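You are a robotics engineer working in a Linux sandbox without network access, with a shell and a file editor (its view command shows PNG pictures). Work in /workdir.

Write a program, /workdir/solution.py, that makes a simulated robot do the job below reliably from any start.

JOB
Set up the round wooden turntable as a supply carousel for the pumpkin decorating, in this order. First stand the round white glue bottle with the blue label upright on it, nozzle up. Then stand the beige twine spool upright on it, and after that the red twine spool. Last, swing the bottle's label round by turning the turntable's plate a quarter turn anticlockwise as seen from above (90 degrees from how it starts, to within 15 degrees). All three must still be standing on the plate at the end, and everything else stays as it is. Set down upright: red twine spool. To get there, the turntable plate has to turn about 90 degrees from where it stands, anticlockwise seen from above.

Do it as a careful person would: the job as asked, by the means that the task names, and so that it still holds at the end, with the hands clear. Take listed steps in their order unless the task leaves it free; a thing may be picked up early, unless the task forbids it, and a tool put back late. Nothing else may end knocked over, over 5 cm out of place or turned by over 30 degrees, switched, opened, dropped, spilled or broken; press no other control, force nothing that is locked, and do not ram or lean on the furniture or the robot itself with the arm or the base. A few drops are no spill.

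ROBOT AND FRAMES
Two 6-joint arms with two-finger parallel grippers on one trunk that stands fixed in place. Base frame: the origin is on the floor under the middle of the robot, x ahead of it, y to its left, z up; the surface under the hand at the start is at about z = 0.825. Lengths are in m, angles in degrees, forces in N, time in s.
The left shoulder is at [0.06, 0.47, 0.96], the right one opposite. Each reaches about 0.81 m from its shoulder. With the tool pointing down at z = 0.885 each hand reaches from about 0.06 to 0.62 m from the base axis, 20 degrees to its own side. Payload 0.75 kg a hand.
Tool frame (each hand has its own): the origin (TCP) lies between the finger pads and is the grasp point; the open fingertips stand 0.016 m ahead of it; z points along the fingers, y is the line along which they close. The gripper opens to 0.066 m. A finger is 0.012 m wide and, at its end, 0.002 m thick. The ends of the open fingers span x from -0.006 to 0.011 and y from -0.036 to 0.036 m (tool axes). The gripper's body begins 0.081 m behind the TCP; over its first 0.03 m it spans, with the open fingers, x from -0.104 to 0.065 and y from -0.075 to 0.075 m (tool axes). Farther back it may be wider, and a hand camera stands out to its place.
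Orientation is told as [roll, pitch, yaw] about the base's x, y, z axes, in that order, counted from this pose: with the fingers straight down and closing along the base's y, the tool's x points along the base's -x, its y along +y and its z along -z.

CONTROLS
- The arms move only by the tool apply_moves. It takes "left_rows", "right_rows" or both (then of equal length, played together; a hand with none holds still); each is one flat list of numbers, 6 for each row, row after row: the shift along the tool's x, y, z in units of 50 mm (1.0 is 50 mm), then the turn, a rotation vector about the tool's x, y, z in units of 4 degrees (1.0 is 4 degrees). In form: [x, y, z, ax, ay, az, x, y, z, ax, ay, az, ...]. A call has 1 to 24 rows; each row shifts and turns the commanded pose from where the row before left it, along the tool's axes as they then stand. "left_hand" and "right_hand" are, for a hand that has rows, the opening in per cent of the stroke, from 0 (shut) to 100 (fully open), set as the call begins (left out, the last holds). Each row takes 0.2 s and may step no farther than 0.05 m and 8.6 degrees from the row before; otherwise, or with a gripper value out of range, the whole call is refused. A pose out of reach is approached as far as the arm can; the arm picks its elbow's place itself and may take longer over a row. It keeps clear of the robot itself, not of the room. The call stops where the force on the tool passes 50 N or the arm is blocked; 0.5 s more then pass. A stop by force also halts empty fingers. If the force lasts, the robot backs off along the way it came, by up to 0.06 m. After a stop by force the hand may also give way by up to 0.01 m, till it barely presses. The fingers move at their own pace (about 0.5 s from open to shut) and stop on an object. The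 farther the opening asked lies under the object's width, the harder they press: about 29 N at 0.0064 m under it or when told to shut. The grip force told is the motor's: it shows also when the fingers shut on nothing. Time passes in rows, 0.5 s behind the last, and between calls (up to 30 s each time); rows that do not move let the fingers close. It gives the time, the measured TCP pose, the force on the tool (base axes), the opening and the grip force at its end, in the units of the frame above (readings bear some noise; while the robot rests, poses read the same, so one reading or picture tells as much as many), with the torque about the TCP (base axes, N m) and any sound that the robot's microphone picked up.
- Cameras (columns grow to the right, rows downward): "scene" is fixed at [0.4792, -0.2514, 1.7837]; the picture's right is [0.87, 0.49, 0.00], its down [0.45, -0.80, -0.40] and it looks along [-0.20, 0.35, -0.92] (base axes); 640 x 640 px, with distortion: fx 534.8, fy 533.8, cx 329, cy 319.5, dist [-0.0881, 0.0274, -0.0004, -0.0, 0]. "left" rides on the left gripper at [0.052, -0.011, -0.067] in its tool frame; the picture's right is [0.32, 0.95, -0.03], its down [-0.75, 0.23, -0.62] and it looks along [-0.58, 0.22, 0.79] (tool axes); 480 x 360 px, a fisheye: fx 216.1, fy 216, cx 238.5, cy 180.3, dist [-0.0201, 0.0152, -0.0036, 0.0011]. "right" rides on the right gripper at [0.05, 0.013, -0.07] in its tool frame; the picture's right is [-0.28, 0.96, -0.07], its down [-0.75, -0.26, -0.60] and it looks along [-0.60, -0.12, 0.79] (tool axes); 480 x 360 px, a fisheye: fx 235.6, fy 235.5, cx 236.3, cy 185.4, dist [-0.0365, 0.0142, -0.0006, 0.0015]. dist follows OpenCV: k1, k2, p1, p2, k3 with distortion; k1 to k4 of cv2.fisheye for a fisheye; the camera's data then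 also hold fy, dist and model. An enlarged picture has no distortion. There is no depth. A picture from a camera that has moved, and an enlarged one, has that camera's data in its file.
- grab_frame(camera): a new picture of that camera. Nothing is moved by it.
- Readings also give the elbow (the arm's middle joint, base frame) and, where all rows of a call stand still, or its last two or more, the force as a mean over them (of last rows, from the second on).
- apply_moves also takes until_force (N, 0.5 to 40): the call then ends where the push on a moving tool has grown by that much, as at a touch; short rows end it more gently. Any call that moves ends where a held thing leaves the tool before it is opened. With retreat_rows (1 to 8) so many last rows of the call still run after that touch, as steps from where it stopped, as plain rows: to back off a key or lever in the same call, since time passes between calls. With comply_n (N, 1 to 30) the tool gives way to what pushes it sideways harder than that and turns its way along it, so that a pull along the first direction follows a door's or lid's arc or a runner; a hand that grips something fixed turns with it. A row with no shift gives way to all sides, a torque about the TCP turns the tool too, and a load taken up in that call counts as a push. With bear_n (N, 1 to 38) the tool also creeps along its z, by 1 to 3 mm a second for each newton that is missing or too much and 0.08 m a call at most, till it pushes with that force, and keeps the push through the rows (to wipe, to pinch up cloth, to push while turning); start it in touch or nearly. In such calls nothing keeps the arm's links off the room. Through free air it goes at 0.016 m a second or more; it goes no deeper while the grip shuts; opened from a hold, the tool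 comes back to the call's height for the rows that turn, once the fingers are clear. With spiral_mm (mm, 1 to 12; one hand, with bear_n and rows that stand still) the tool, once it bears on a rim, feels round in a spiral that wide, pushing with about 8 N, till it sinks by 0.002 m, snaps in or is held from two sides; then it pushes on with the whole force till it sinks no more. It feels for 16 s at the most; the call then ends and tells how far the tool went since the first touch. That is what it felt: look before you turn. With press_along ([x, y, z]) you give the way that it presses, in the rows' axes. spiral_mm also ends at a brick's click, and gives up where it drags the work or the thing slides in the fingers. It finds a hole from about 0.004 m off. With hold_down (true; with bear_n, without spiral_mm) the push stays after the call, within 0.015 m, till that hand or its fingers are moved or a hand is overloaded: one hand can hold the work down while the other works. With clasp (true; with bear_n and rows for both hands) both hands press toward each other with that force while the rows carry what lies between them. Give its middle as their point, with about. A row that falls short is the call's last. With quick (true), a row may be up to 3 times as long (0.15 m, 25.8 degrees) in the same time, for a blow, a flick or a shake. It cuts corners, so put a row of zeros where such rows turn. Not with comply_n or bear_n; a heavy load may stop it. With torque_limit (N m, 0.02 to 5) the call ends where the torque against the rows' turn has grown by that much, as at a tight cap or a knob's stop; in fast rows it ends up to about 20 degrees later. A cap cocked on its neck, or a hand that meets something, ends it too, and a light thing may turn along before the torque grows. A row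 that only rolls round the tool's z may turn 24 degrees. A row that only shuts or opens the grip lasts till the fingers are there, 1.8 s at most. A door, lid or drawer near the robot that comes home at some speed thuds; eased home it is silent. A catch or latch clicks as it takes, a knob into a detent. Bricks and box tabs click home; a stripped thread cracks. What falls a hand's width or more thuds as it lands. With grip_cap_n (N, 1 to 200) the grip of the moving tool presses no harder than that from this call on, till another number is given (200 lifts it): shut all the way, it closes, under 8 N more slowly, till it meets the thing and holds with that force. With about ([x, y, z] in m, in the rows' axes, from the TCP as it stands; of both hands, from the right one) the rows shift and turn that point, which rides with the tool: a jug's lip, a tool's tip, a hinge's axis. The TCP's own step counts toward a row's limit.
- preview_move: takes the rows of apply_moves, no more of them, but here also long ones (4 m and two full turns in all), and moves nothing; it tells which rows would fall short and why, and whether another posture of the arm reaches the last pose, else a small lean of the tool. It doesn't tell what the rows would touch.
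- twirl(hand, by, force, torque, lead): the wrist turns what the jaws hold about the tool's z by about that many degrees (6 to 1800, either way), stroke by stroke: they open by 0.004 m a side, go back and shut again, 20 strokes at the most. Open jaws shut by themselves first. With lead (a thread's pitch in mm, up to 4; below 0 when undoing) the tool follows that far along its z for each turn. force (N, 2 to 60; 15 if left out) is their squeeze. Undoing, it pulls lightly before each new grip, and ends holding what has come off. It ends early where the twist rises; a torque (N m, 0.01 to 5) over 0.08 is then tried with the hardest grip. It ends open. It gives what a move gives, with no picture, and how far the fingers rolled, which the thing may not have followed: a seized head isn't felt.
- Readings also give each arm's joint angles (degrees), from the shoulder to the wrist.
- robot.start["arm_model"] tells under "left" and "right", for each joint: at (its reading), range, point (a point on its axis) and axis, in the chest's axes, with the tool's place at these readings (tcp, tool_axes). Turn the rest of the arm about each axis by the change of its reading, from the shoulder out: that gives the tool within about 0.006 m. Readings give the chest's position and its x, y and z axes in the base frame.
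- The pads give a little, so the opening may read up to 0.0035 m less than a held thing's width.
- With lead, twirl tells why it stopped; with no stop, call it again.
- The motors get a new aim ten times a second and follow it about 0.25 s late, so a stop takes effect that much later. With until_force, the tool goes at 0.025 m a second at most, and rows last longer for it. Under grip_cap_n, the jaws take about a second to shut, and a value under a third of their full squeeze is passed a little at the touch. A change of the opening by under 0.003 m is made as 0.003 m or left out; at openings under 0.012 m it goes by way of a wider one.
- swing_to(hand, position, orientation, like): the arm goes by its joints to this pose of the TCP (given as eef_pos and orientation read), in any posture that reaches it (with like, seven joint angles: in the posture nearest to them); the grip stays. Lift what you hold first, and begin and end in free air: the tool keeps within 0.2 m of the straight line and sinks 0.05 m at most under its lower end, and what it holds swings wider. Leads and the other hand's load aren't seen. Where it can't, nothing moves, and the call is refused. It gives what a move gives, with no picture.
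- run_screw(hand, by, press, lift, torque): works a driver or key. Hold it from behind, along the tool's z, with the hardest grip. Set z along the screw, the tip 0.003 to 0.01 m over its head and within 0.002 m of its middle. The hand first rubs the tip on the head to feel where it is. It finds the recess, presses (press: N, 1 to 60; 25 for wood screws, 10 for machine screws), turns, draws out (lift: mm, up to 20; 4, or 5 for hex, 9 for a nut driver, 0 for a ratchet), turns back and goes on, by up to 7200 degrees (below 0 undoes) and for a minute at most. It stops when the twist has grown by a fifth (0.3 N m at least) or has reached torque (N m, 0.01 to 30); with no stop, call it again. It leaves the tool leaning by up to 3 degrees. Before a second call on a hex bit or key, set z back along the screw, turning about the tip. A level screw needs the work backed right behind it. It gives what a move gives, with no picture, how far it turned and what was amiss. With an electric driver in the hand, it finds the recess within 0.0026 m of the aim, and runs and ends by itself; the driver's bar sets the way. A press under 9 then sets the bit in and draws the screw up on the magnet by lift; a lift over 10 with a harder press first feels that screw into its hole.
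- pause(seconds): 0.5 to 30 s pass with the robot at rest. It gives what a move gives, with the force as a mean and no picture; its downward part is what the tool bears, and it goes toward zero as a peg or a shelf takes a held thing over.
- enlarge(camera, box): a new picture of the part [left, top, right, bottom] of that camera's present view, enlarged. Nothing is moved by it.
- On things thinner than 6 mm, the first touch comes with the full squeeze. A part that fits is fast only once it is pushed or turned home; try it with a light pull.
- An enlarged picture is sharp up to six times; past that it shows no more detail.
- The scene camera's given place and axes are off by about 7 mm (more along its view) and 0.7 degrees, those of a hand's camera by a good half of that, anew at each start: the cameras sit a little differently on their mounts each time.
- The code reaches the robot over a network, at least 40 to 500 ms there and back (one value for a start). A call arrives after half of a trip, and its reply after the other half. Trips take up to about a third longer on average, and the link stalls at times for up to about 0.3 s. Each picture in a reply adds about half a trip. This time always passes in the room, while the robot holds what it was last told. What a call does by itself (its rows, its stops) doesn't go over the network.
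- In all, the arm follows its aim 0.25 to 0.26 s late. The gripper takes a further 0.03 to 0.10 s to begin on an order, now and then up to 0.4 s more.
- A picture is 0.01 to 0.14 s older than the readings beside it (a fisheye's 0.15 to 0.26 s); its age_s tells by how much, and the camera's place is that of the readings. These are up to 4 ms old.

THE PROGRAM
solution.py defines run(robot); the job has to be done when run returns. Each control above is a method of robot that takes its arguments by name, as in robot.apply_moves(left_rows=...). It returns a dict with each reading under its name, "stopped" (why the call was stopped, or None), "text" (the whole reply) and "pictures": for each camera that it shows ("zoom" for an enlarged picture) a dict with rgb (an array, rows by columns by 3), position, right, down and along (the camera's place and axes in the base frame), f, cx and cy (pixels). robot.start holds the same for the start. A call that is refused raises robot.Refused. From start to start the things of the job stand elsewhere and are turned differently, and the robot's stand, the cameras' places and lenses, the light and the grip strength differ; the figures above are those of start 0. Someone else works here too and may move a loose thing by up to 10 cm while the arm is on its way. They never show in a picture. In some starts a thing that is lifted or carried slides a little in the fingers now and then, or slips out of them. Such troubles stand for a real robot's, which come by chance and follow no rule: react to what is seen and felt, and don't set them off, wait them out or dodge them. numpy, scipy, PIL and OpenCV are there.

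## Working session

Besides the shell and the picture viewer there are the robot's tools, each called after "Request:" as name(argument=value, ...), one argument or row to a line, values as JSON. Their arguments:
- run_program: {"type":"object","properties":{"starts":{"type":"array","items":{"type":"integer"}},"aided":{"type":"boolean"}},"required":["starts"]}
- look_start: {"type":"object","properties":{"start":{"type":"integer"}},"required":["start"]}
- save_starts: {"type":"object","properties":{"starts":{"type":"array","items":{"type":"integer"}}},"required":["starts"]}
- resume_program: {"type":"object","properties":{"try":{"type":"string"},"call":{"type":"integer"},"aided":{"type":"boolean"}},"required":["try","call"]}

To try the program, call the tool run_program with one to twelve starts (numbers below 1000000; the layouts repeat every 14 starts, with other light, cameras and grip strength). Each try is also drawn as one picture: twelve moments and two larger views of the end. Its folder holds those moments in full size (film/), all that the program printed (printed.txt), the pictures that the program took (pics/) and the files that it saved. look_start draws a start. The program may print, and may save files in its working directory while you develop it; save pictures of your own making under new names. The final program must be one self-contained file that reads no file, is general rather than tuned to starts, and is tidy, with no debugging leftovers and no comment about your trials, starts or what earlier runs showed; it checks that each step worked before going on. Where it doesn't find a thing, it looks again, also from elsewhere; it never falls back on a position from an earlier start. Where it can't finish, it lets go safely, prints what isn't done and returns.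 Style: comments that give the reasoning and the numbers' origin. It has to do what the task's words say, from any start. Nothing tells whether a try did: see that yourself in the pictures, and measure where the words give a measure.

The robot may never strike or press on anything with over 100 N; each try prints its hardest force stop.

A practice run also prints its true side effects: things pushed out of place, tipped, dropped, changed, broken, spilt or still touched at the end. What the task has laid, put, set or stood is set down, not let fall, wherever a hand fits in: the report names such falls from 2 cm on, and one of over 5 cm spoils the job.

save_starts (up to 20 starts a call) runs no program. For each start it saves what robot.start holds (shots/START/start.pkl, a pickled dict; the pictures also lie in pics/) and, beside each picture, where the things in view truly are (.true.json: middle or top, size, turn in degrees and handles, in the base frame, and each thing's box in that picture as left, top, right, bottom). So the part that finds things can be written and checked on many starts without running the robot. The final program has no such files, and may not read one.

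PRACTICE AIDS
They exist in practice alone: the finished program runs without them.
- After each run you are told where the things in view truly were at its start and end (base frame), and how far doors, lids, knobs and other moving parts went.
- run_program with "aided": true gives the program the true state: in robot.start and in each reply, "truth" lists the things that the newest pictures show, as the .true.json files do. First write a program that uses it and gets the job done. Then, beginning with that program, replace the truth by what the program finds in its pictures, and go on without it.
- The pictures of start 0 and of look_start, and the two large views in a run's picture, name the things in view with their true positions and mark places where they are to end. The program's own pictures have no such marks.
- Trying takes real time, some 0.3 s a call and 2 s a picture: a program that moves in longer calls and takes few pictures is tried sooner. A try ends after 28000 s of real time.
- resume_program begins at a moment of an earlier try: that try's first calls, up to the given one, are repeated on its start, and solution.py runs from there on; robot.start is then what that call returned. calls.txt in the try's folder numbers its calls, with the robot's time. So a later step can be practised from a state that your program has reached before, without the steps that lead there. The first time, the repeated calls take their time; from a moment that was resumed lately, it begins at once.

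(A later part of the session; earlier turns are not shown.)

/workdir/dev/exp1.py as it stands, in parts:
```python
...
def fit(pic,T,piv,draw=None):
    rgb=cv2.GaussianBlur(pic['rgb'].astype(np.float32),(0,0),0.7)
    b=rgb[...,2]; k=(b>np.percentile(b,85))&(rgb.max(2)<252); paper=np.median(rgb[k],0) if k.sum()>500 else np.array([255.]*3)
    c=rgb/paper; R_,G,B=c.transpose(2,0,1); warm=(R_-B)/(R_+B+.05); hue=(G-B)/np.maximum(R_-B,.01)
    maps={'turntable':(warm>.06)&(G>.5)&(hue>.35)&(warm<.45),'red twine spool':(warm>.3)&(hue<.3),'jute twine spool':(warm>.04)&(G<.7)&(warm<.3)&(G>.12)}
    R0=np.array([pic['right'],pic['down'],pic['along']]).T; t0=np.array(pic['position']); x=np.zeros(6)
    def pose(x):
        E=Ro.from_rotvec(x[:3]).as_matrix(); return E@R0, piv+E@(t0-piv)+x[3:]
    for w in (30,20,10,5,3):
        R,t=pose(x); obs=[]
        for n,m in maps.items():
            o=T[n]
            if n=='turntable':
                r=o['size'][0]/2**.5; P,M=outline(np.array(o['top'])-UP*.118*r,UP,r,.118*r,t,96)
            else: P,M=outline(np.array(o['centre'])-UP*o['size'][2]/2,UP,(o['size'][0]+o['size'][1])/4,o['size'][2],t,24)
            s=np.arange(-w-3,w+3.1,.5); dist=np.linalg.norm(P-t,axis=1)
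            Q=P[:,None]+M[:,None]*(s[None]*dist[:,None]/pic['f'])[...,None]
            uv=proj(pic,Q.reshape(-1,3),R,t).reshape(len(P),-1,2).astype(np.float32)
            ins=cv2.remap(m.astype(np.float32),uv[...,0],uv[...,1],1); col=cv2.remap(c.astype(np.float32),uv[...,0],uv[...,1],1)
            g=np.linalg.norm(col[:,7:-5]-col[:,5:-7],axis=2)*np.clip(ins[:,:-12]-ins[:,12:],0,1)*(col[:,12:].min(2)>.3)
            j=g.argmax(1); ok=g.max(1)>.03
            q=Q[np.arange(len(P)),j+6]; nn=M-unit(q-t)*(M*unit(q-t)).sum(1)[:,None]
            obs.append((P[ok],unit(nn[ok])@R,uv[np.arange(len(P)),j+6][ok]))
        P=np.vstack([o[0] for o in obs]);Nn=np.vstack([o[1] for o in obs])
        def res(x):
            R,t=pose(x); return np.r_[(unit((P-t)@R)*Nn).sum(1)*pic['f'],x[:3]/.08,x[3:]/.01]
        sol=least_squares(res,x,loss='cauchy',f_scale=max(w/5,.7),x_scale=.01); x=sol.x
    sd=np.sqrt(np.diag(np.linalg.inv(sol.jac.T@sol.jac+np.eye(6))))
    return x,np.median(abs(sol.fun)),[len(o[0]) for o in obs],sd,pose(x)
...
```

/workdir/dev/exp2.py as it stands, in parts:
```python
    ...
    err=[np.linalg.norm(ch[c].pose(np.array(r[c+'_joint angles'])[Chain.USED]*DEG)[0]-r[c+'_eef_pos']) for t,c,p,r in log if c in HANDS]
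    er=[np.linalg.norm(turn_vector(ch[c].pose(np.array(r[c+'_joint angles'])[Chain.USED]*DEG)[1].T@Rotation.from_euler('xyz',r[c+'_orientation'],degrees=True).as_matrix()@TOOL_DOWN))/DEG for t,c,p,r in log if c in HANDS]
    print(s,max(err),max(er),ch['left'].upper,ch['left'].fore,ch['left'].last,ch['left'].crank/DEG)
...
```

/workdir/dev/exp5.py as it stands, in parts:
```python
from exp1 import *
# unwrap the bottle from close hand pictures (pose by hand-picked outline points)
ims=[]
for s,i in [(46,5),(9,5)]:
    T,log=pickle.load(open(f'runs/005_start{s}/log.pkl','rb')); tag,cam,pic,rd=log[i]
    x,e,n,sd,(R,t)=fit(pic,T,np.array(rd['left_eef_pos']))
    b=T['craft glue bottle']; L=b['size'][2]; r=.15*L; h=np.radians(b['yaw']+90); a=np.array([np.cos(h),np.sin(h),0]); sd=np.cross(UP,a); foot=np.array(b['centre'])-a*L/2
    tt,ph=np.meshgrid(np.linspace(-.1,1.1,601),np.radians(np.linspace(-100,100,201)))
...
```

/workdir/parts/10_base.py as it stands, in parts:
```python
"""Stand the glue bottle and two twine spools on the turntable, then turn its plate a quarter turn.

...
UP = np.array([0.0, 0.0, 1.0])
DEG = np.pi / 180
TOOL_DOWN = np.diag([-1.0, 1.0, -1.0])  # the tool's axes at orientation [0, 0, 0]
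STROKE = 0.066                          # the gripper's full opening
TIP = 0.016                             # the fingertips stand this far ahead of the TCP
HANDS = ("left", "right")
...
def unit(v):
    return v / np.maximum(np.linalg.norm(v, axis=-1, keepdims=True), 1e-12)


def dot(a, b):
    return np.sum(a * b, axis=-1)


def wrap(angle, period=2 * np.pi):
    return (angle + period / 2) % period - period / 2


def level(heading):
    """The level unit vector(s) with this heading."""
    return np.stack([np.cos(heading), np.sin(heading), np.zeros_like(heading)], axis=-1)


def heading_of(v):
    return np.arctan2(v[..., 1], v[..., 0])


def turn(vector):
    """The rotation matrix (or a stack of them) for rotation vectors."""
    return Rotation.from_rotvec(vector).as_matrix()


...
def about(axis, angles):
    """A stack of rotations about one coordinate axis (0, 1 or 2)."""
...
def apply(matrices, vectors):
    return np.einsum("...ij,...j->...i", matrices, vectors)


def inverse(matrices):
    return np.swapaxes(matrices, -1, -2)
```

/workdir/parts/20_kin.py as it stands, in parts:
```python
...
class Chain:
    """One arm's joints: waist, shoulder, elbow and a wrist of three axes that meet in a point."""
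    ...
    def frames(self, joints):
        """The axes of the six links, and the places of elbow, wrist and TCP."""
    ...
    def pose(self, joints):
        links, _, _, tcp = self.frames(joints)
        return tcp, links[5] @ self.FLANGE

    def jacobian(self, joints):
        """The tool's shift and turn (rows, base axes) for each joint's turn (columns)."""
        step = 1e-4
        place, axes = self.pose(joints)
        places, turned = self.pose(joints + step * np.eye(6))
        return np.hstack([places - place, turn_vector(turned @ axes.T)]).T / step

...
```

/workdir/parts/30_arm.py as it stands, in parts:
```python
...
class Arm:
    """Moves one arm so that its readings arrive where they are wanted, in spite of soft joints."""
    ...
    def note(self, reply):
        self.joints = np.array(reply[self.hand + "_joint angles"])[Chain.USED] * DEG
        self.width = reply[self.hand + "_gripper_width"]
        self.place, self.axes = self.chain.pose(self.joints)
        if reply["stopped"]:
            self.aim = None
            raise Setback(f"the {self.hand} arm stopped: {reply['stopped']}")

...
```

View /workdir/v/c.png

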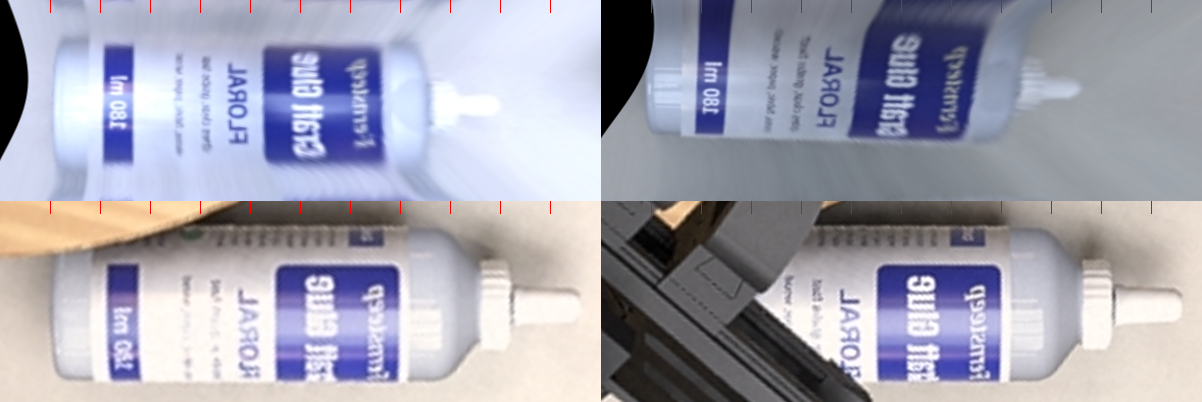

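```bash
cd /workdir && cat > parts/40_shapes.py <<'EOF'
# ---------------------------------------------------------------------------------------- shapes

def finger_balls(opening):
    """The two fingers as balls (x, y, z, radius in tool axes): wedges that grow behind the tips."""
    balls = []
    for back in (0.003, 0.012, 0.024, 0.038, 0.056, 0.076):
        thick, wide = 0.0015 + 0.125 * back, 0.006 + 0.3 * back
        for side, across in itertools.product((-1, 1), (-1, 0, 1)):
            balls.append([0.002 + across * (wide - thick), side * (opening / 2 + thick), TIP - back, thick])
    return np.array(balls)


# The rest of a hand: the rail (0.15 m wide, from 0.081 m behind the TCP), the camera on the +x
# side, the bracket on the -x side, and the wrist.
HAND_BALLS = np.array(
    [[x, y, -0.1, 0.021] for x in (-0.016, 0.016) for y in np.linspace(-0.058, 0.058, 5)]
    + [[0.051, y, -0.077, 0.016] for y in (-0.013, 0.013)]
    + [[-0.055, 0, -0.12, 0.022], [-0.088, 0, -0.112, 0.031], [0, 0, -0.14, 0.04], [0, 0, -0.19, 0.04]])


def posed(balls, place, axes):
    """Balls given in a frame, seen from outside it; the frame may be a stack of frames."""
    centres = place[..., None, :] + balls[..., :3] @ inverse(axes)
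    return np.concatenate([centres, np.broadcast_to(balls[..., 3:], centres.shape[:-1] + (1,))], axis=-1)


def arm_balls(chain, joints):
    """The hand (without fingers), forearm and upper arm as balls in the base frame."""
    links, elbow, _, tcp = chain.frames(joints)
    link = np.array([[along, 0, 0, 0.042] for along in np.linspace(0.06, 0.3, 5)])
    return np.concatenate([posed(HAND_BALLS, tcp, links[5] @ Chain.FLANGE), posed(link, elbow, links[2]),
                           posed(link, chain.shoulder, links[1])], axis=-2)


class Thing:
    """A round thing. Its own frame has the origin at its middle and z toward its top.

    radius and slender (length over radius) are (typical value, spread): first guesses that the
    pictures replace. parts are cylinders (from, to, width), in shares of its length and radius.
    """

    def __init__(self, name, colour, radius, slender, parts=((0, 1, 1),), bands=(), pedestal=0.0):
        self.name, self.colour, self.parts, self.bands, self.pedestal = name, colour, parts, bands, pedestal
        self.guess = np.transpose([radius, slender])
        self.support = None    # "table", "plate" or the hand that holds it; None while it is lost
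        self.lying = False
        self.axes = np.eye(3)  # its axes in the support's frame, before the estimated small turn

    def outline(self, eye, radius, length):
        """The silhouette seen from `eye` (a stack of places, in the thing's frame)."""
        ring = level(np.linspace(0, 2 * np.pi, 72 if self.pedestal else 20, endpoint=False))
        rims = [(self.parts[0][0], self.parts[0][2], -1), (self.parts[-1][1], self.parts[-1][2], 1)]
        radius, length, eye = radius[:, None, None], length[:, None, None], eye[:, None]
        pieces = []
        for share, width, facing in rims:
            # A rim is on the silhouette where just one of the two faces that meet there is in view.
            points = ring * width * radius + (share - 0.5) * length * UP
            shown = (dot(eye - points, ring) > 0) != (facing * (eye - points)[..., 2] > 0)
            pieces.append((points, np.cross(UP, ring), ring + facing * UP, shown))
        if not self.pedestal:
            for (low, high, width), side in itertools.product(self.parts, (-1, 1)):
                grazing = width * radius[..., 0] / np.linalg.norm(eye[..., :2], axis=-1)
                out = level(heading_of(eye) + side * np.arccos(np.minimum(grazing, 1)))
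                shares = np.linspace(low, high, int(14 * (high - low)) + 3)[1:-1, None]
                pieces.append((out * width * radius + (shares - 0.5) * length * UP, UP, out, grazing < 1))
        return edge_set(pieces, eye)

    def label(self, eye, radius, length):
        """The upper and lower borders of the blue bands, on the side that faces `eye`."""
        radius, length, eye = radius[:, None, None], length[:, None, None], eye[:, None]
        out = level(heading_of(eye) + np.linspace(-50, 50, 7) * DEG)
        pieces = []
        for band in self.bands:
            for share, facing in zip(band, (-1, 1)):
                points = out * radius + (share - 0.5) * length * UP
                pieces.append((points, np.cross(UP, out), facing * UP, dot(unit(eye - points), out) > 0.2))
        return edge_set(pieces, eye)

    def features(self):
        """The kinds of edge to look for, each with the colour on its inner side."""
        return [(self.outline, self.colour)] + ([(self.label, "blue")] if self.bands else [])

    def balls(self, radius, length):
        """The thing as balls in its own frame, with small ones for the corner round its foot."""
        balls = [[*(0.75 * radius * level(angle) + (0.25 * radius - length / 2) * UP), 0.3 * radius]
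                 for angle in np.arange(6) * 60 * DEG]
        for low, high, width in self.parts:
            inset = min(width * radius, (high - low) * length / 2)
            heights = np.linspace((low - 0.5) * length + inset, (high - 0.5) * length - inset, 4)
            balls += [[0, 0, height, width * radius] for height in np.unique(heights.round(4))]
        return np.array(balls)


def edge_set(pieces, eye):
    """Join pieces (points, tangent, outward, shown) into points, normals across the view, shown."""
    joined = [], [], []
    for points, tangent, outward, shown in pieces:
        normals = unit(np.cross(tangent, points - eye))
        joined[0].append(np.broadcast_to(points, normals.shape))
        joined[1].append(normals * np.sign(dot(normals, outward))[..., None])
        joined[2].append(np.broadcast_to(shown, normals.shape[:-1]))
    return [np.concatenate(part, axis=1) for part in joined]


def things_of_the_job():
    """The plate, then the things in the order in which they go on it; proportions are from pictures."""
    return [
        Thing("turntable", "wood", (0.16, 0.025), (0.118, 0.004), pedestal=0.136),
        Thing("glue bottle", "pale", (0.023, 0.002), (6.67, 0.08),
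              parts=((0, 0.77, 1), (0.83, 0.9, 0.58), (0.9, 1.035, 0.22)), bands=((0.112, 0.172), (0.433, 0.668))),
        Thing("beige spool", "beige", (0.022, 0.002), (4.2, 0.3)),
        Thing("red spool", "red", (0.022, 0.002), (4.2, 0.3))]


EOF
cat > parts/50_view.py <<'EOF'
# -------------------------------------------------------------------------------------- pictures

def ramp(value, zero, one):
    return np.clip((value - zero) / (one - zero), 0, 1)


class View:
    """One picture with its lens, and maps (0 to 1) of what each pixel's colour could belong to."""

    def __init__(self, picture, arm=None):
        self.camera = arm.hand if arm else "scene"
        self.joints = arm.joints if arm else None
        self.place, self.axes = camera_pose(picture)
        self.fisheye = picture.get("model") == "fisheye"
        self.f = picture["f"]
        self.scale = np.array([self.f, picture.get("fy", self.f)])
        self.middle = np.array([picture["cx"], picture["cy"]])
        # Both lens models come down to a table of the image radius by the angle off the axis
        # (the tangential terms are far under a pixel).
        k = picture.get("dist", np.zeros(5))
        self.angles = np.linspace(0, (95 if self.fisheye else 55) * DEG, 400)
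        plain = self.angles if self.fisheye else np.tan(self.angles)
        self.radii = plain * np.polyval([*k[3::-1], 1] if self.fisheye else [k[4], k[1], k[0], 1], plain ** 2)
        self.image, self.maps = self.colours(picture["rgb"])
        self.maps["open"] = np.ones(self.image.shape[:2], np.float32)
        if self.fisheye:  # black outside its image circle
            black = cv2.morphologyEx(np.uint8(picture["rgb"].max(2) < 10), cv2.MORPH_OPEN, np.ones((5, 5)))
            self.maps["open"] -= cv2.dilate(black, np.ones((9, 9)))

    @staticmethod
    def colours(rgb):
        """Colours count relative to the table's white paper, which takes out light and colour cast."""
        image = cv2.GaussianBlur(rgb.astype(np.float32), (0, 0), 0.8)
        unclipped = image[image.max(2) < 250]
        # Nothing else that is large has as much blue in it as the paper.
        image /= np.median(unclipped[unclipped[:, 2] >= np.percentile(unclipped[:, 2], 92)], axis=0)
        red, green, blue = cv2.split(cv2.GaussianBlur(image, (0, 0), 0.7))
        warm = (red - blue) / (red + blue + 0.05)
        hue = (green - blue) / np.maximum(red - blue, 0.01)  # 0 for red, 0.5 for orange, 1 for yellow
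        tan = ramp(hue, 0.15, 0.3) * ramp(hue, 1.4, 1.15) * ramp(warm, 0.48, 0.4)
        maps = {"wood": tan * ramp(warm, 0.04, 0.1) * np.maximum(ramp(green, 0.55, 0.7), ramp(warm, 0.17, 0.22)),
                "beige": tan * ramp(warm, 0.03, 0.07) * ramp(green, 0.82, 0.7),
                "red": ramp(warm, 0.2, 0.35) * ramp(hue, 0.36, 0.26),
                "blue": ramp(warm, -0.1, -0.2) * ramp((blue - green) / (blue + 0.05), 0.12, 0.25),
                "green": ramp((green - np.maximum(red, 0.9 * blue)) / (green + 0.05), 0.12, 0.2),
                "paper": ramp(np.abs(warm), 0.08, 0.05) * ramp(green, 0.55, 0.7)}
        maps["pale"] = np.maximum(ramp(warm, 0.09, 0.05) * ramp(blue, 0.3, 0.45), maps["blue"])
        return image, {name: values.astype(np.float32) for name, values in maps.items()}

    def pixels(self, points):
        """Where points given in the camera's axes show."""
        off = np.maximum(np.hypot(points[..., 0], points[..., 1]), 1e-9)
        radius = np.interp(np.arctan2(off, points[..., 2]), self.angles, self.radii, right=10.0)
        return points[..., :2] * (radius / off)[..., None] * self.scale + self.middle

    def rays(self, pixels):
        """The directions, in the camera's axes, in which pixels look."""
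        flat = (pixels - self.middle) / self.scale
        angle = np.interp(np.linalg.norm(flat, axis=-1), self.radii, self.angles)[..., None]
        return np.concatenate([unit(flat) * np.sin(angle), np.cos(angle)], axis=-1)

    def sample(self, name, pixels):
        """A map (or with None the picture) at a two-dimensional array of pixels; 0 outside."""
        return cv2.remap(self.maps[name] if name else self.image, pixels.astype(np.float32), None, cv2.INTER_LINEAR)

    def cover(self, balls):
        """Mark as hidden what lies behind the hull of these balls (camera's axes)."""
        ahead = unit(balls[:, :3])
        across = unit(np.cross(ahead, [0.0, 1.0, 0.0]))
        rim = np.concatenate([balls[:, :3] + balls[:, 3:] * apply(turn(angle * ahead), across)
                              for angle in np.arange(8) * 45 * DEG])
        rim = rim[unit(rim)[:, 2] > np.cos(self.angles[-1])]
        if len(rim) > 2:
            cv2.fillConvexPoly(self.maps["open"], cv2.convexHull(np.int32(self.pixels(rim).round())), 0)

    def fingertip(self, expected, side):
        """The pixel of an open finger's top inner corner, if it stands against a light ground."""
        left, top = np.int32(expected) - 30  # a mount that is 12 mm off shifts it by about 30 px
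        window = self.image[max(top, 0):top + 75, max(left, 0):left + 60].max(2)
        dark, light = np.percentile(window, [10, 90])
        if min(left, top) < 0 or light < 2.2 * dark:
            return None
        _, labels = cv2.connectedComponents(np.uint8(window < (dark + light) / 2))
        rows, columns = np.nonzero(labels == np.bincount(labels[labels > 0]).argmax())
        # A finger ends in a point; anything dark that joins it makes the top blunt or cuts it off.
        if rows.min() < 3 or np.sum(rows < rows.min() + 6) > 150:
            return None
        columns = columns[rows <= rows.min() + 1]
        return np.array([left + (columns.max() if side < 0 else columns.min()), top + rows.min()], float)


def camera_pose(picture):
    u, _, vt = np.linalg.svd(np.transpose([picture["right"], picture["down"], picture["along"]]))
    return np.array(picture["position"]), u @ vt


EOF
cat > parts/60_world.py <<'EOF'
# -------------------------------------------------------------------------------------- estimate

class World:
    """All that is known, as one Gaussian over named groups of numbers (an iterated Kalman filter).

    Methods that take `states` work on a stack of candidate state vectors at once.
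    """

    SEEN = 0.45  # the share of its outline that a thing must show to count as seen

    def __init__(self, start, arms):
        self.arms = arms
        self.plate, *self.things = things_of_the_job()
        self.mean, self.cov, self.slots = np.zeros(0), np.zeros((0, 0)), {}
        self.random = np.random.default_rng(0)
        self.assume("table", 0.78, [0.07])  # a work table's height, and no more than that
        self.assume("scene", 0, [0.007, 0.007, 0.012] + [0.6 * DEG] * 3)
        self.mounts = {}
        for hand in HANDS:
            # A hand's error of 2 to 6 degrees acts like offsets of the joints, mostly in the wrist.
            self.assume((hand, "joints"), 0, np.array([1, 1, 1.5, 3, 3, 3]) * DEG)
            self.assume((hand, "stand"), 0, [0.004] * 3)
            self.assume((hand, "mount"), 0, [0.004] * 3 + [0.4 * DEG] * 3)
            self.renew_posture(hand)
            tool = Rotation.from_euler("xyz", start[hand + "_orientation"], degrees=True).as_matrix() @ TOOL_DOWN
            place, axes = camera_pose(start["pictures"][hand])
            self.mounts[hand] = (place - start[hand + "_eef_pos"]) @ tool, tool.T @ axes
        self.tips_seen = set()
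        for thing in [self.plate] + self.things:
            self.assume((thing, "size"), *thing.guess)

    def assume(self, name, mean, spread):
        """Forget what was known of a group of numbers, and start from this."""
        if name not in self.slots:
            self.slots[name] = len(self.mean) + np.arange(len(spread))
            self.mean, self.cov = np.pad(self.mean, (0, len(spread))), np.pad(self.cov, (0, len(spread)))
        slot = self.slots[name]
        self.mean[slot] = mean
        self.cov[slot, :] = self.cov[:, slot] = 0
        self.cov[slot, slot] = np.square(spread)

    def renew_posture(self, hand):
        """Sag and play add an error of their own in each posture."""
        self.assume((hand, "posture"), 0, [0.002] * 3 + [0.5 * DEG] * 3)

    def rest(self, thing, support, middle, heading=None, spread=0.02):
        """Take it that the thing stands about there or, given the heading of its top, lies there."""
        thing.support, thing.lying = support, heading is not None
        thing.axes = about(2, heading) @ about(1, np.pi / 2) if thing.lying else np.eye(3)
        self.assume((thing, "place"), [*middle[:2], 0, 0, 0, 0],
                    [spread, spread, 0.001, 0.3 * DEG, 0.3 * DEG, (8 if thing.lying else 0.1) * DEG])

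    def loosen(self, thing, spread):
        """Let the next picture alone say where the thing is: it may have been moved."""
        middle, axes, _, _ = self.where(thing)
        self.rest(thing, thing.support, middle, heading_of(axes[:, 2]) if thing.lying else None, spread)

    # ---- from numbers to poses

    def part(self, states, name):
        return states[..., self.slots[name]]

    def height(self, support, states=None):
        """The height of the table or of the plate's top."""
        states = self.mean if states is None else states
        if support == "table":
            return self.part(states, "table")[..., 0]
        middle, _, _, thickness = self.where(self.plate, states)
        return middle[..., 2] + thickness / 2

    def where(self, thing, states=None):
        """The thing's middle, axes, radius and length."""
        states = self.mean if states is None else states
        size, place = self.part(states, (thing, "size")), self.part(states, (thing, "place"))
        radius, length = size[..., 0], size[..., 0] * size[..., 1]
        axes = turn(place[..., 3:]) @ thing.axes
        if thing.support in HANDS:
            tcp, tool = self.tool(thing.support, self.arms[thing.support].joints, states)
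            return tcp + apply(tool, place[..., :3]), tool @ axes, radius, length
        rise = thing.pedestal * radius + (radius if thing.lying else length / 2)
        return place[..., :3] + (self.height(thing.support, states) + rise)[..., None] * UP, axes, radius, length

    def hand_error(self, hand, joints, states):
        """The shift and the turn from a hand's pose as read to its true pose."""
        error = self.part(states, (hand, "joints")) @ self.arms[hand].chain.jacobian(joints).T
        error = error + self.part(states, (hand, "posture"))
        return error[..., :3] + self.part(states, (hand, "stand")), turn(error[..., 3:])

    def tool(self, hand, joints, states=None):
        """The true pose of a hand at these readings."""
        shift, turned = self.hand_error(hand, joints, self.mean if states is None else states)
        place, axes = self.arms[hand].chain.pose(joints)
        return place + shift, turned @ axes

    def as_read(self, hand, place, axes, joints):
        """What a hand must read, in about this posture, to be truly at this pose."""
        shift, turned = self.hand_error(hand, joints, self.mean)
        return place - shift, turned.T @ axes

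    def camera(self, view, states=None):
        """The true pose of a picture's camera."""
        states = self.mean if states is None else states
        if view.camera == "scene":
            error = self.part(states, "scene")
            return view.place + error[..., :3], turn(error[..., 3:]) @ view.axes
        tcp, tool = self.tool(view.camera, view.joints, states)
        place, axes = self.mount(view.camera, states)
        return tcp + apply(tool, place), tool @ axes

    def mount(self, hand, states):
        error, (place, axes) = self.part(states, (hand, "mount")), self.mounts[hand]
        return place + error[..., :3], turn(error[..., 3:]) @ axes

    def relative(self, view, thing, states):
        """The camera's place in the thing's frame, the turn from that frame to the camera's, and the size."""
        eye, camera = self.camera(view, states)
        middle, axes, radius, length = self.where(thing, states)
        return apply(inverse(axes), eye - middle), inverse(axes) @ camera, radius, length

    def project(self, view, points):
        eye, camera = self.camera(view)
        return view.pixels((points - eye) @ camera)

    def on_plane(self, view, pixels, height):
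        """The points at this height that the pixels show; none for those that look along or up."""
        eye, camera = self.camera(view)
        rays = view.rays(pixels) @ camera.T
        rays = rays[rays[:, 2] < -0.1]
        return eye + rays * (height - eye[2]) / rays[:, 2:]

    # ---- comparing with a picture

    def view(self, picture, hand=None):
        """A new picture, with what the robot itself hides marked."""
        view = View(picture, self.arms.get(hand))
        if hand:
            self.renew_posture(hand)
            self.find_fingertips(view)
        eye, camera = self.camera(view)
        for arm in self.arms.values():
            fingers = finger_balls(arm.width)
            groups = [posed(fingers[side * fingers[:, 1] > 0], *self.tool(arm.hand, arm.joints)) for side in (-1, 1)]
            if arm.hand != hand:
                groups += list(arm_balls(arm.chain, arm.joints)[:, None])
            for balls in groups:
                view.cover(posed(balls, -eye @ camera, camera.T) + [0, 0, 0, 0.002 if arm.hand == hand else 0.008])
        return view

    def find_fingertips(self, view):
        """The open fingertips in a hand's picture tell how its camera really sits on the hand."""
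        hand = view.camera
        if hand in self.tips_seen or self.arms[hand].width < STROKE - 0.001:
            return
        tips = np.array([[0.008, side * STROKE / 2, TIP] for side in (-1, 1)])

        def expected(states):
            place, axes = self.mount(hand, states)
            return view.pixels((tips - place[..., None, :]) @ axes)

        found = [view.fingertip(pixel, side) for pixel, side in zip(expected(self.mean), (-1, 1))]
        if any(pixel is None for pixel in found):
            return
        mean, cov = self.adjust(self.mean, lambda states: (expected(states) - found).reshape(-1, 4) / 1.5, 30.0)
        if np.abs(expected(mean) - found).max() < 2.5 and np.abs(self.part(mean, (hand, "mount"))[:3]).max() < 0.013:
            self.mean, self.cov = mean, cov
            self.tips_seen.add(hand)

    def match(self, view, thing, states, reach):
        """For each state: the share of the edges that the picture shows, and the share not hidden.

        The colours are compared `reach` metres inside and outside of each edge.
        """
        eye, to_camera, radius, length = self.relative(view, thing, states)
        shares = []
        for edges, colour in thing.features():
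            points, normals, shown = edges(eye, radius, length)
            points = points - eye[:, None]
            step = np.maximum(min(reach, (0.2 if colour in ("pale", "blue") else 0.6) * radius[0]),
                              1.5 * np.linalg.norm(points, axis=-1, keepdims=True) / view.f)
            inner, outer = (view.pixels((points + side * step * normals) @ to_camera) for side in (-1, 1))
            if colour == "pale":  # white on white: any change of shade will do, but no blue outside
                change = np.abs(view.sample(None, inner) - view.sample(None, outer)).max(-1)
                fits = view.sample(colour, inner) * ramp(change, 0.01, 0.07) - 2 * view.sample("blue", outer)
            else:
                fits = view.sample(colour, inner) - view.sample(colour, outer)
            free = shown * view.sample("open", inner) * view.sample("open", outer)
            shares.append([(fits * free).sum(1), free.sum(1), shown.sum(1)])
        fitting, free, shown = np.sum(shares, axis=0)
        return fitting / np.maximum(shown, 1), free / np.maximum(shown, 1)

    def shows(self, view, thing, state):
        """Whether the picture shows the thing there: None where too much of that place is hidden."""
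        (fitting,), (free,) = self.match(view, thing, state[None], 0.004)
        return None if free < (0.15 if thing is self.plate else 0.4) else fitting / free > self.SEEN

    def search(self, view, things):
        """Among states drawn from the estimate, close in on those that match the picture best."""
        values, vectors = np.linalg.eigh(self.cov)
        best, roots = self.mean, (vectors * np.sqrt(np.maximum(values, 0))).T * 1.3
        for reach in (0.03, 0.02, 0.012, 0.007, 0.004, 0.003):
            states = np.vstack([self.mean, best, best + self.random.normal(size=(400, len(roots))) @ roots])
            scores = sum(self.match(view, thing, states, reach)[0] * (2 if thing is self.plate else 1)
                         for thing in things)
            leaders = states[np.argsort(-scores)[:50]]
            best, roots = leaders[:12].mean(0), (leaders - leaders.mean(0)) / np.sqrt(len(leaders))
        return best

    def trace(self, view, thing, state, reach):
        """Find the edges near where the state puts them.

        Each gives a point of the thing and the plane through the camera in which that point lies.
        """
        eye, (to_camera,), radius, length = self.relative(view, thing, state[None])
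        found = []
        for edges, colour in thing.features():
            points, normals, shown = edges(eye, radius, length)
            if not shown.any():
                continue
            points, normals = points[shown], normals[shown] @ to_camera
            ahead = (points - eye) @ to_camera
            pixel = np.linalg.norm(ahead, axis=1) / view.f  # a pixel's size at each point
            window = max(reach / np.median(pixel), reach / 0.0012)
            offsets = np.arange(-window - 3, window + 3.1, 0.5)
            across = ahead[:, None] + normals[:, None] * (pixel[:, None] * offsets)[..., None]
            pixels = view.pixels(across)
            image, inside, free = (view.sample(name, pixels) for name in (None, colour, "open"))
            # An edge is a sharp change of colour with the thing's own colour 3 px inside it.
            change = np.linalg.norm(image[:, 7:-5] - image[:, 5:-7], axis=-1) * free[:, :-12] * free[:, 12:]
            if colour == "pale":
                strength = 0.15 * np.sqrt(change) * inside[:, :-12] * (1 - view.sample("blue", pixels)[:, 12:])
            else:
                strength = change * np.maximum(inside[:, :-12] - inside[:, 12:], 0)
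            strength *= np.exp(-0.5 * (offsets[6:-6] / window) ** 2)
            good = strength.max(1) > 0.018
            rays = unit(across[np.arange(len(points)), strength.argmax(1) + 6])
            planes = unit(normals - rays * dot(normals, rays)[:, None])
            # An edge is good to about 0.7 px, and the shapes are true to about 0.7 mm.
            error = np.hypot(0.7, 0.0007 / pixel) / view.f
            found.append(((points / [radius[0], radius[0], length[0]])[good], (planes / error[:, None])[good]))
        return [np.concatenate(part) for part in zip(*found)]

    def adjust(self, state, misfit, tolerance=1.5, weights=1.0):
        """The mean and covariance that best join the estimate with new misfits (in units of their error)."""
        known, step = np.linalg.inv(self.cov), 1e-5
        for _ in range(4):
            values = misfit(np.vstack([state, state + step * np.eye(len(state))]))
            slopes = (values[1:] - values[0]) / step
            trust = weights / (1 + (values[0] / tolerance) ** 2)  # stray edges count for little
            cov = np.linalg.inv(known + (slopes * trust) @ slopes.T)
            state = state - cov @ (slopes @ (trust * values[0]) + known @ (state - self.mean))
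        return state, (cov + cov.T) / 2

    def update(self, view, things=None):
        """Refine the estimate by a picture; return the things that it shows about where they were."""
        things = [thing for thing in things or [self.plate] + self.things
                  if thing.support in ("table", "plate", view.camera)
                  and self.shows(view, thing, self.mean) is not None]
        if not things:
            return []
        state = self.search(view, things)
        for reach in (0.007, 0.004, 0.0025):
            traces = {thing: self.trace(view, thing, state, reach) for thing in things
                      if self.shows(view, thing, state)}
            traces = {thing: trace for thing, trace in traces.items() if len(trace[0]) >= 8}
            if not traces:
                return []

            def misfit(states):
                values = []
                for thing, (points, planes) in traces.items():
                    eye, to_camera, radius, length = self.relative(view, thing, states)
                    points = points * np.stack([radius, radius, length], axis=-1)[:, None]
                    values.append(dot(unit(points - eye[:, None]) @ to_camera, planes))
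                return np.hstack(values)

            # Neighbouring edge points err alike, so a thing counts as 15 independent ones at most.
            weights = np.concatenate([np.full(len(p), min(1, 15 / len(p))) for p, _ in traces.values()])
            state, cov = self.adjust(state, misfit, weights=weights)
        self.mean, self.cov = state, cov
        return list(traces)

    # ---- finding things whose place is not known

    def find_plate(self, view):
        """Look for a wood-coloured disc of about the turntable's size."""
        wood = cv2.morphologyEx(np.uint8(view.maps["wood"] > 0.5), cv2.MORPH_CLOSE, np.ones((5, 5)))
        wood = cv2.morphologyEx(wood, cv2.MORPH_OPEN, np.ones((15, 15)))  # drops tape and the table's edge
        height, best = self.height("table") + 0.04, (0.35, None)
        for contour in cv2.findContours(wood, cv2.RETR_EXTERNAL, cv2.CHAIN_APPROX_NONE)[0]:
            points = self.on_plane(view, contour[:, 0].astype(float), height)[:, :2]
            for _ in range(150 if len(points) > 100 else 0):
                three = points[self.random.choice(len(points), 3, replace=False)]
                *middle, _ = np.linalg.lstsq(np.c_[2 * three, np.ones(3)], dot(three, three), rcond=None)[0]
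                radius = np.linalg.norm(three[0] - middle)
                on_rim = np.abs(np.linalg.norm(points - middle, axis=1) - radius) < 0.04 * radius
                covered = len(np.unique(heading_of(points[on_rim] - middle) // (5 * DEG))) / 72
                if 0.09 < radius < 0.26 and covered > best[0]:
                    best = covered, (middle, radius)
        if best[1] is None:
            return False
        middle, radius = best[1]
        if (self.plate, "place") not in self.slots:
            self.assume((self.plate, "size"), [radius, self.plate.guess[0, 1]], [0.05, self.plate.guess[1, 1]])
        self.rest(self.plate, "table", middle)
        return True

    def find(self, view, thing):
        """Try the thing standing and lying wherever its colour shows, and take the best match."""
        centre, _, plate_radius, _ = self.where(self.plate)
        radius, slender = self.part(self.mean, (thing, "size"))
        colour = view.maps["blue" if thing.bands else thing.colour] * view.maps["open"]
        pixels = np.argwhere(cv2.erode(colour, np.ones((3, 3))) > 0.5)[:, ::-1].astype(float)
        best = self.SEEN, None
        for support, lying in itertools.product(("table", "plate"), (False, True)):
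            places = self.on_plane(view, pixels, self.height(support) + radius * (1 if lying else slender / 2))
            places = np.unique((places[:, :2] / 0.008).round(), axis=0) * 0.008
            off = np.linalg.norm(places - centre[:2], axis=1)
            places = places[off < plate_radius if support == "plate" else (off > plate_radius) & (off < 0.6)]
            if not len(places):
                continue
            self.rest(thing, support, centre, 0.0 if lying else None)
            headings = np.arange(0, 360 if thing.bands else 180, 15) * DEG if lying else [0.0]
            tries = np.array([[*place, heading] for place in places for heading in headings])
            for reach, spread in ((0.008, 0.006), (0.005, 0.003), (0.004, 0.0015), (0.003, 0)):
                scores = np.concatenate([self.match_at(view, thing, tries[first:first + 2000], reach)
                                         for first in range(0, len(tries), 2000)])
                if not spread and scores.max() > best[0]:
                    *place, heading = tries[scores.argmax()]
                    best = scores.max(), (support, place, heading if lying else None)
                tries = np.repeat(tries[np.argsort(-scores)[:25]], 24, axis=0)
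                tries += self.random.normal(size=tries.shape) * [spread, spread, lying * spread / 0.05]
        thing.support = None
        if best[1]:
            self.rest(thing, *best[1])
        return best[1] is not None

    def match_at(self, view, thing, tries, reach):
        """The match for each try (x, y, heading)."""
        states = np.tile(self.mean, (len(tries), 1))
        states[:, self.slots[thing, "place"][[0, 1, 5]]] = tries
        fitting, free = self.match(view, thing, states, reach)
        return fitting / np.maximum(free, 0.8)


EOF
cat > dev/lib.py <<'EOF'
import glob,pickle,json,sys,time,os
for _f in sorted(glob.glob('/workdir/parts/*.py')): exec(compile(open(_f).read(),_f,'exec'))
np.set_printoptions(precision=1,suppress=True,linewidth=190)
NAMES={'turntable':'turntable','glue bottle':'craft glue bottle','beige spool':'jute twine spool','red spool':'red twine spool'}
class FakeRobot:
    Refused=KeyError
    def __init__(s,st): s.start=st
def load(i):
    st=pickle.load(open(f'/workdir/shots/{i}/start.pkl','rb')); T={}
    for c in ['scene','left','right']:
        for t in json.load(open(f'/workdir/shots/{i%14}/pics/000_{c}.true.json'))['things']: T.setdefault(t['name'],t)
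    r=FakeRobot(st); arms={h:Arm(r,h) for h in HANDS}
    return st,T,World(st,arms)
def draw(w,v,tag='',state=None):
    im=np.ascontiguousarray(np.uint8(np.clip(v.image[:,:,::-1]*215,0,255))); im[...,0]=np.where(v.maps['open']<.5,np.maximum(im[...,0],110),im[...,0])
    st=(w.mean if state is None else state)[None]
    for t in [w.plate]+w.things:
        if t.support is None: continue
        eye,tc,r,l=w.relative(v,t,st)
        for e,c in t.features():
            p,n,s=e(eye,r,l)
            for u in v.pixels(((p-eye[:,None])@tc)[s]): cv2.circle(im,tuple(np.int32(u*8)),10,(0,255,0) if c!='blue' else (0,200,255),-1,cv2.LINE_AA,3)
    cv2.putText(im,tag,(5,20),0,.6,(0,0,255),2); return im
def errs(w,T):
    o=[]
    for t in [w.plate]+w.things:
        if t.support is None: o.append(t.name[:3]+' LOST'); continue
        m,a,r,l=w.where(t); tt=T[NAMES[t.name]]
        if t is w.plate: o.append(f"pl{(m+UP*l/2-tt['top'])*1000} R{r/(tt['size'][0]/2**.5):.3f}")
        else: o.append(f"{t.name[:3]}{(m-tt['centre'])[:2]*1000}{'L' if t.lying else 'S'} r{r/(sum(tt['size'][:2])/4):.2f} l{l/tt['size'][2]:.2f}"+(f" h{wrap(heading_of(a[:,2])-(tt['yaw']+90)*DEG)/DEG:.0f}" if t.lying else ''))
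    return ' '.join(o)
def scores(w,v):
    o=[]
    for t in [w.plate]+w.things:
        if t.support is None: o.append('-'); continue
        (a,),(b,)=w.match(v,t,w.mean[None],.004); o.append(f'{a/max(b,.01):.2f}/{b:.1f}')
    return ' '.join(o)
def montage(ims,n,path,size=None):
    size=size or ims[0].shape[1::-1]; ims=[cv2.resize(i,size,interpolation=cv2.INTER_AREA) for i in ims]
    while len(ims)%n: ims.append(ims[0]*0)
    cv2.imwrite(path,np.vstack([np.hstack(ims[k:k+n]) for k in range(0,len(ims),n)]))
EOF
cat > dev/t1.py <<'EOF'
from lib import *
for s in map(int,sys.argv[1:]):
    st,T,w=load(s); _,log=pickle.load(open(f'runs/005_start{s}/log.pkl','rb')); ims=[]; print('start',s)
    log=log[:2]+[('start',h,st['pictures'][h],st) for h in HANDS]+log[2:]
    for tag,cam,pic,rd in log:
        t0=time.time()
        if rd:
            for a in w.arms.values(): a.note(rd)
        v=w.view(pic,cam if cam in HANDS else None)
        if w.plate.support is None and not w.find_plate(v): print(tag,'no plate'); continue
        for t in w.things:
            if t.support is None: w.find(v,t)
        seen=w.update(v)
        print(f'{tag:6s}{cam[0]}',''.join(t.name[0] for t in seen).ljust(4),scores(w,v),errs(w,T),round(time.time()-t0,1))
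        ims.append(draw(w,v,tag))
    montage([ims[k] for k in (2,3,6,7,14,20) if k<len(ims)],3,f'v/t{s}.png')
EOF
python3 dev/t1.py 0
```

```text
start 0
park  s tgbr 0.87/1.0 0.65/1.0 0.85/1.0 0.99/1.0 pl[ -6.7  28.  -26.1] R1.049 glu[-4.5 32.2]L r0.98 l0.98 h-5 bei[-6.5 19.1]S r1.10 l1.03 red[ 5.2 33.5]S r1.07 l0.98 0.8
park  z tgbr 0.90/1.0 0.68/1.0 0.90/1.0 1.00/1.0 pl[ -4.9  26.8 -22.4] R1.046 glu[-3.7 30.8]L r0.98 l0.98 h-5 bei[-5.4 19.4]S r1.10 l0.99 red[ 5.7 32.6]S r1.07 l0.96 0.3
start l tgr  1.00/0.4 0.60/1.0 0.00/0.0 0.97/1.0 pl[-1.3 13.7  1.4] R1.016 glu[-3.6 12.7]L r0.95 l0.95 h-4 bei[ 0.  12.1]S r1.07 l0.96 red[ 0.4 16.7]S r1.04 l0.94 0.3
start r tb   0.96/0.6 0.28/0.8 0.91/1.0 0.00/0.0 pl[-2.5 10.3  0.6] R1.017 glu[-5.   9.7]L r0.95 l0.95 h-4 bei[-0.7  8.3]S r1.06 l0.94 red[-0.7 14.1]S r1.04 l0.94 0.3
surveyl tgr  0.76/0.5 0.49/0.6 0.27/0.9 0.99/1.0 pl[-1.3 10.   1. ] R1.018 glu[-3.9  9.8]L r0.96 l0.95 h-4 bei[0.5 7.9]S r1.06 l0.94 red[ 0.6 14.5]S r1.04 l0.95 0.3
b15   l tgr  1.00/0.3 0.66/1.0 0.00/0.0 1.00/1.0 pl[-1.1  8.2  4.9] R1.012 glu[-4.4  6. ]L r0.95 l0.95 h-4 bei[0.7 7.4]S r1.06 l0.93 red[-1.6  9.8]S r1.03 l0.94 0.3
b10   l tgr  0.99/0.2 0.64/0.9 0.00/0.0 0.97/1.0 pl[-1.4  8.   6.6] R1.010 glu[-5.   5.3]L r0.95 l0.95 h-4 bei[0.5 7.6]S r1.05 l0.92 red[-2.7  8.9]S r1.02 l0.94 0.3
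b5    l gr   0.98/0.1 0.60/0.9 0.00/0.0 1.00/1.0 pl[-1.4  7.7  8.8] R1.007 glu[-5.3  4.4]L r0.95 l0.94 h-3 bei[0.6 7.9]S r1.05 l0.92 red[-3.5  8.1]S r1.02 l0.94 0.2
b10up l gr   0.88/0.1 0.56/0.9 0.00/0.0 0.97/1.0 pl[-1.3  7.6  9.3] R1.005 glu[-5.3  4.1]L r0.95 l0.94 h-3 bei[0.7 8.1]S r1.05 l0.92 red[-3.8  7.7]S r1.02 l0.94 0.2
b10t  l tgr  0.95/0.2 0.70/1.0 0.00/0.0 0.96/1.0 pl[-1.3  8.2  9.3] R1.006 glu[-4.9  4.7]L r0.95 l0.94 h-3 bei[0.5 8.5]S r1.05 l0.92 red[-3.4  8. ]S r1.02 l0.94 0.3
b15y  l tgr  0.98/0.2 0.84/1.0 0.00/0.0 1.00/0.8 pl[-1.3  8.5  9.1] R1.007 glu[-5.  5.]L r0.95 l0.95 h-3 bei[0.5 8.7]S r1.05 l0.92 red[-3.4  7.9]S r1.02 l0.94 0.3
b15y  l tg   0.92/0.4 0.55/1.0 0.00/0.0 0.00/0.0 pl[-1.1  8.4  9.2] R1.008 glu[-4.6  5.1]L r0.95 l0.95 h-3 bei[0.6 8.4]S r1.05 l0.92 red[-2.8  8. ]S r1.02 l0.95 0.3
r15   l r    1.00/0.1 0.00/0.1 0.00/0.0 0.94/1.0 pl[-1.4  8.4  9.2] R1.008 glu[-5.2  5.1]L r0.95 l0.95 h-3 bei[0.5 8.4]S r1.05 l0.92 red[-3.4  8.2]S r1.02 l0.95 0.1
r10   l r    0.00/0.0 0.00/0.0 0.00/0.0 0.94/1.0 pl[-1.5  8.5  9.3] R1.007 glu[-5.3  5.1]L r0.95 l0.95 h-3 bei[0.5 8.6]S r1.05 l0.91 red[-3.6  8.3]S r1.02 l0.95 0.1
r6    l r    0.00/0.0 0.00/0.0 0.00/0.0 1.00/1.0 pl[-1.6  8.6  9.8] R1.006 glu[-5.5  5. ]L r0.95 l0.95 h-3 bei[0.5 8.8]S r1.05 l0.91 red[-4.   8.1]S r1.01 l0.95 0.1
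r15   l r    1.00/0.1 0.07/0.1 0.00/0.0 0.94/1.0 pl[-1.6  8.7  9.9] R1.006 glu[-5.5  5.1]L r0.95 l0.95 h-3 bei[0.3 9. ]S r1.05 l0.91 red[-4.1  8.3]S r1.01 l0.95 0.1
c20   l tbr  0.92/0.5 0.00/0.0 0.64/1.0 0.93/1.0 pl[-2.3  9.1  8.7] R1.009 glu[-5.9  6. ]L r0.95 l0.95 h-3 bei[-0.1  8.9]S r1.04 l0.93 red[-4.1  9. ]S r1.01 l0.95 0.3
c12   l tr   0.76/0.5 0.00/0.0 0.12/0.9 0.94/1.0 pl[-2.3  9.2  7.1] R1.011 glu[-5.7  6.5]L r0.95 l0.95 h-3 bei[-0.1  8.5]S r1.05 l0.93 red[-3.6  9.5]S r1.02 l0.95 0.3
c13h  l t    0.99/0.4 0.00/0.0 0.05/1.0 0.11/0.0 pl[-2.4  9.1  5.9] R1.011 glu[-5.8  6.6]L r0.95 l0.95 h-3 bei[-0.1  8.4]S r1.05 l0.93 red[-3.7  9.5]S r1.02 l0.95 0.2
j0.2  r tbr  0.82/0.8 1.00/0.2 0.78/1.0 0.58/1.0 pl[-3.3  7.7  3.7] R1.014 glu[-6.1  5.6]L r0.96 l0.95 h-3 bei[-1.2  6.6]S r1.05 l0.93 red[-3.6  8.1]S r1.02 l0.95 0.3
j0.12 r tbr  0.84/0.8 0.89/0.2 0.77/1.0 0.63/1.0 pl[-3.8  7.3  4.6] R1.015 glu[-6.3  5.2]L r0.96 l0.95 h-4 bei[-1.7  6.3]S r1.05 l0.93 red[-3.9  7.5]S r1.02 l0.95 0.2
j0.07 r tbr  0.75/0.7 0.96/0.2 0.86/1.0 0.61/1.0 pl[-4.   7.1  4.9] R1.015 glu[-6.4  5. ]L r0.96 l0.95 h-4 bei[-1.8  6.1]S r1.04 l0.93 red[-4.1  7.2]S r1.02 l0.95 0.2
j0.2  r tbr  0.83/0.8 1.00/0.2 0.76/1.0 0.62/1.0 pl[-3.9  7.1  4.8] R1.016 glu[-6.4  5. ]L r0.96 l0.95 h-4 bei[-1.7  6.2]S r1.04 l0.93 red[-4.   7.3]S r1.02 l0.95 0.3
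c20   r tgr  0.87/0.5 0.53/1.0 0.00/0.0 0.90/1.0 pl[-4.7  7.   4.8] R1.014 glu[-6.9  4.6]L r0.95 l0.95 h-4 bei[-2.9  6.5]S r1.04 l0.93 red[-4.8  6.5]S r1.02 l0.95 0.3
c12   r tgr  0.72/0.5 0.46/0.9 0.00/0.0 0.83/0.9 pl[-4.6  7.   4.7] R1.015 glu[-6.8  4.7]L r0.95 l0.95 h-4 bei[-3.   6.3]S r1.04 l0.93 red[-4.4  6.5]S r1.02 l0.95 0.3
```

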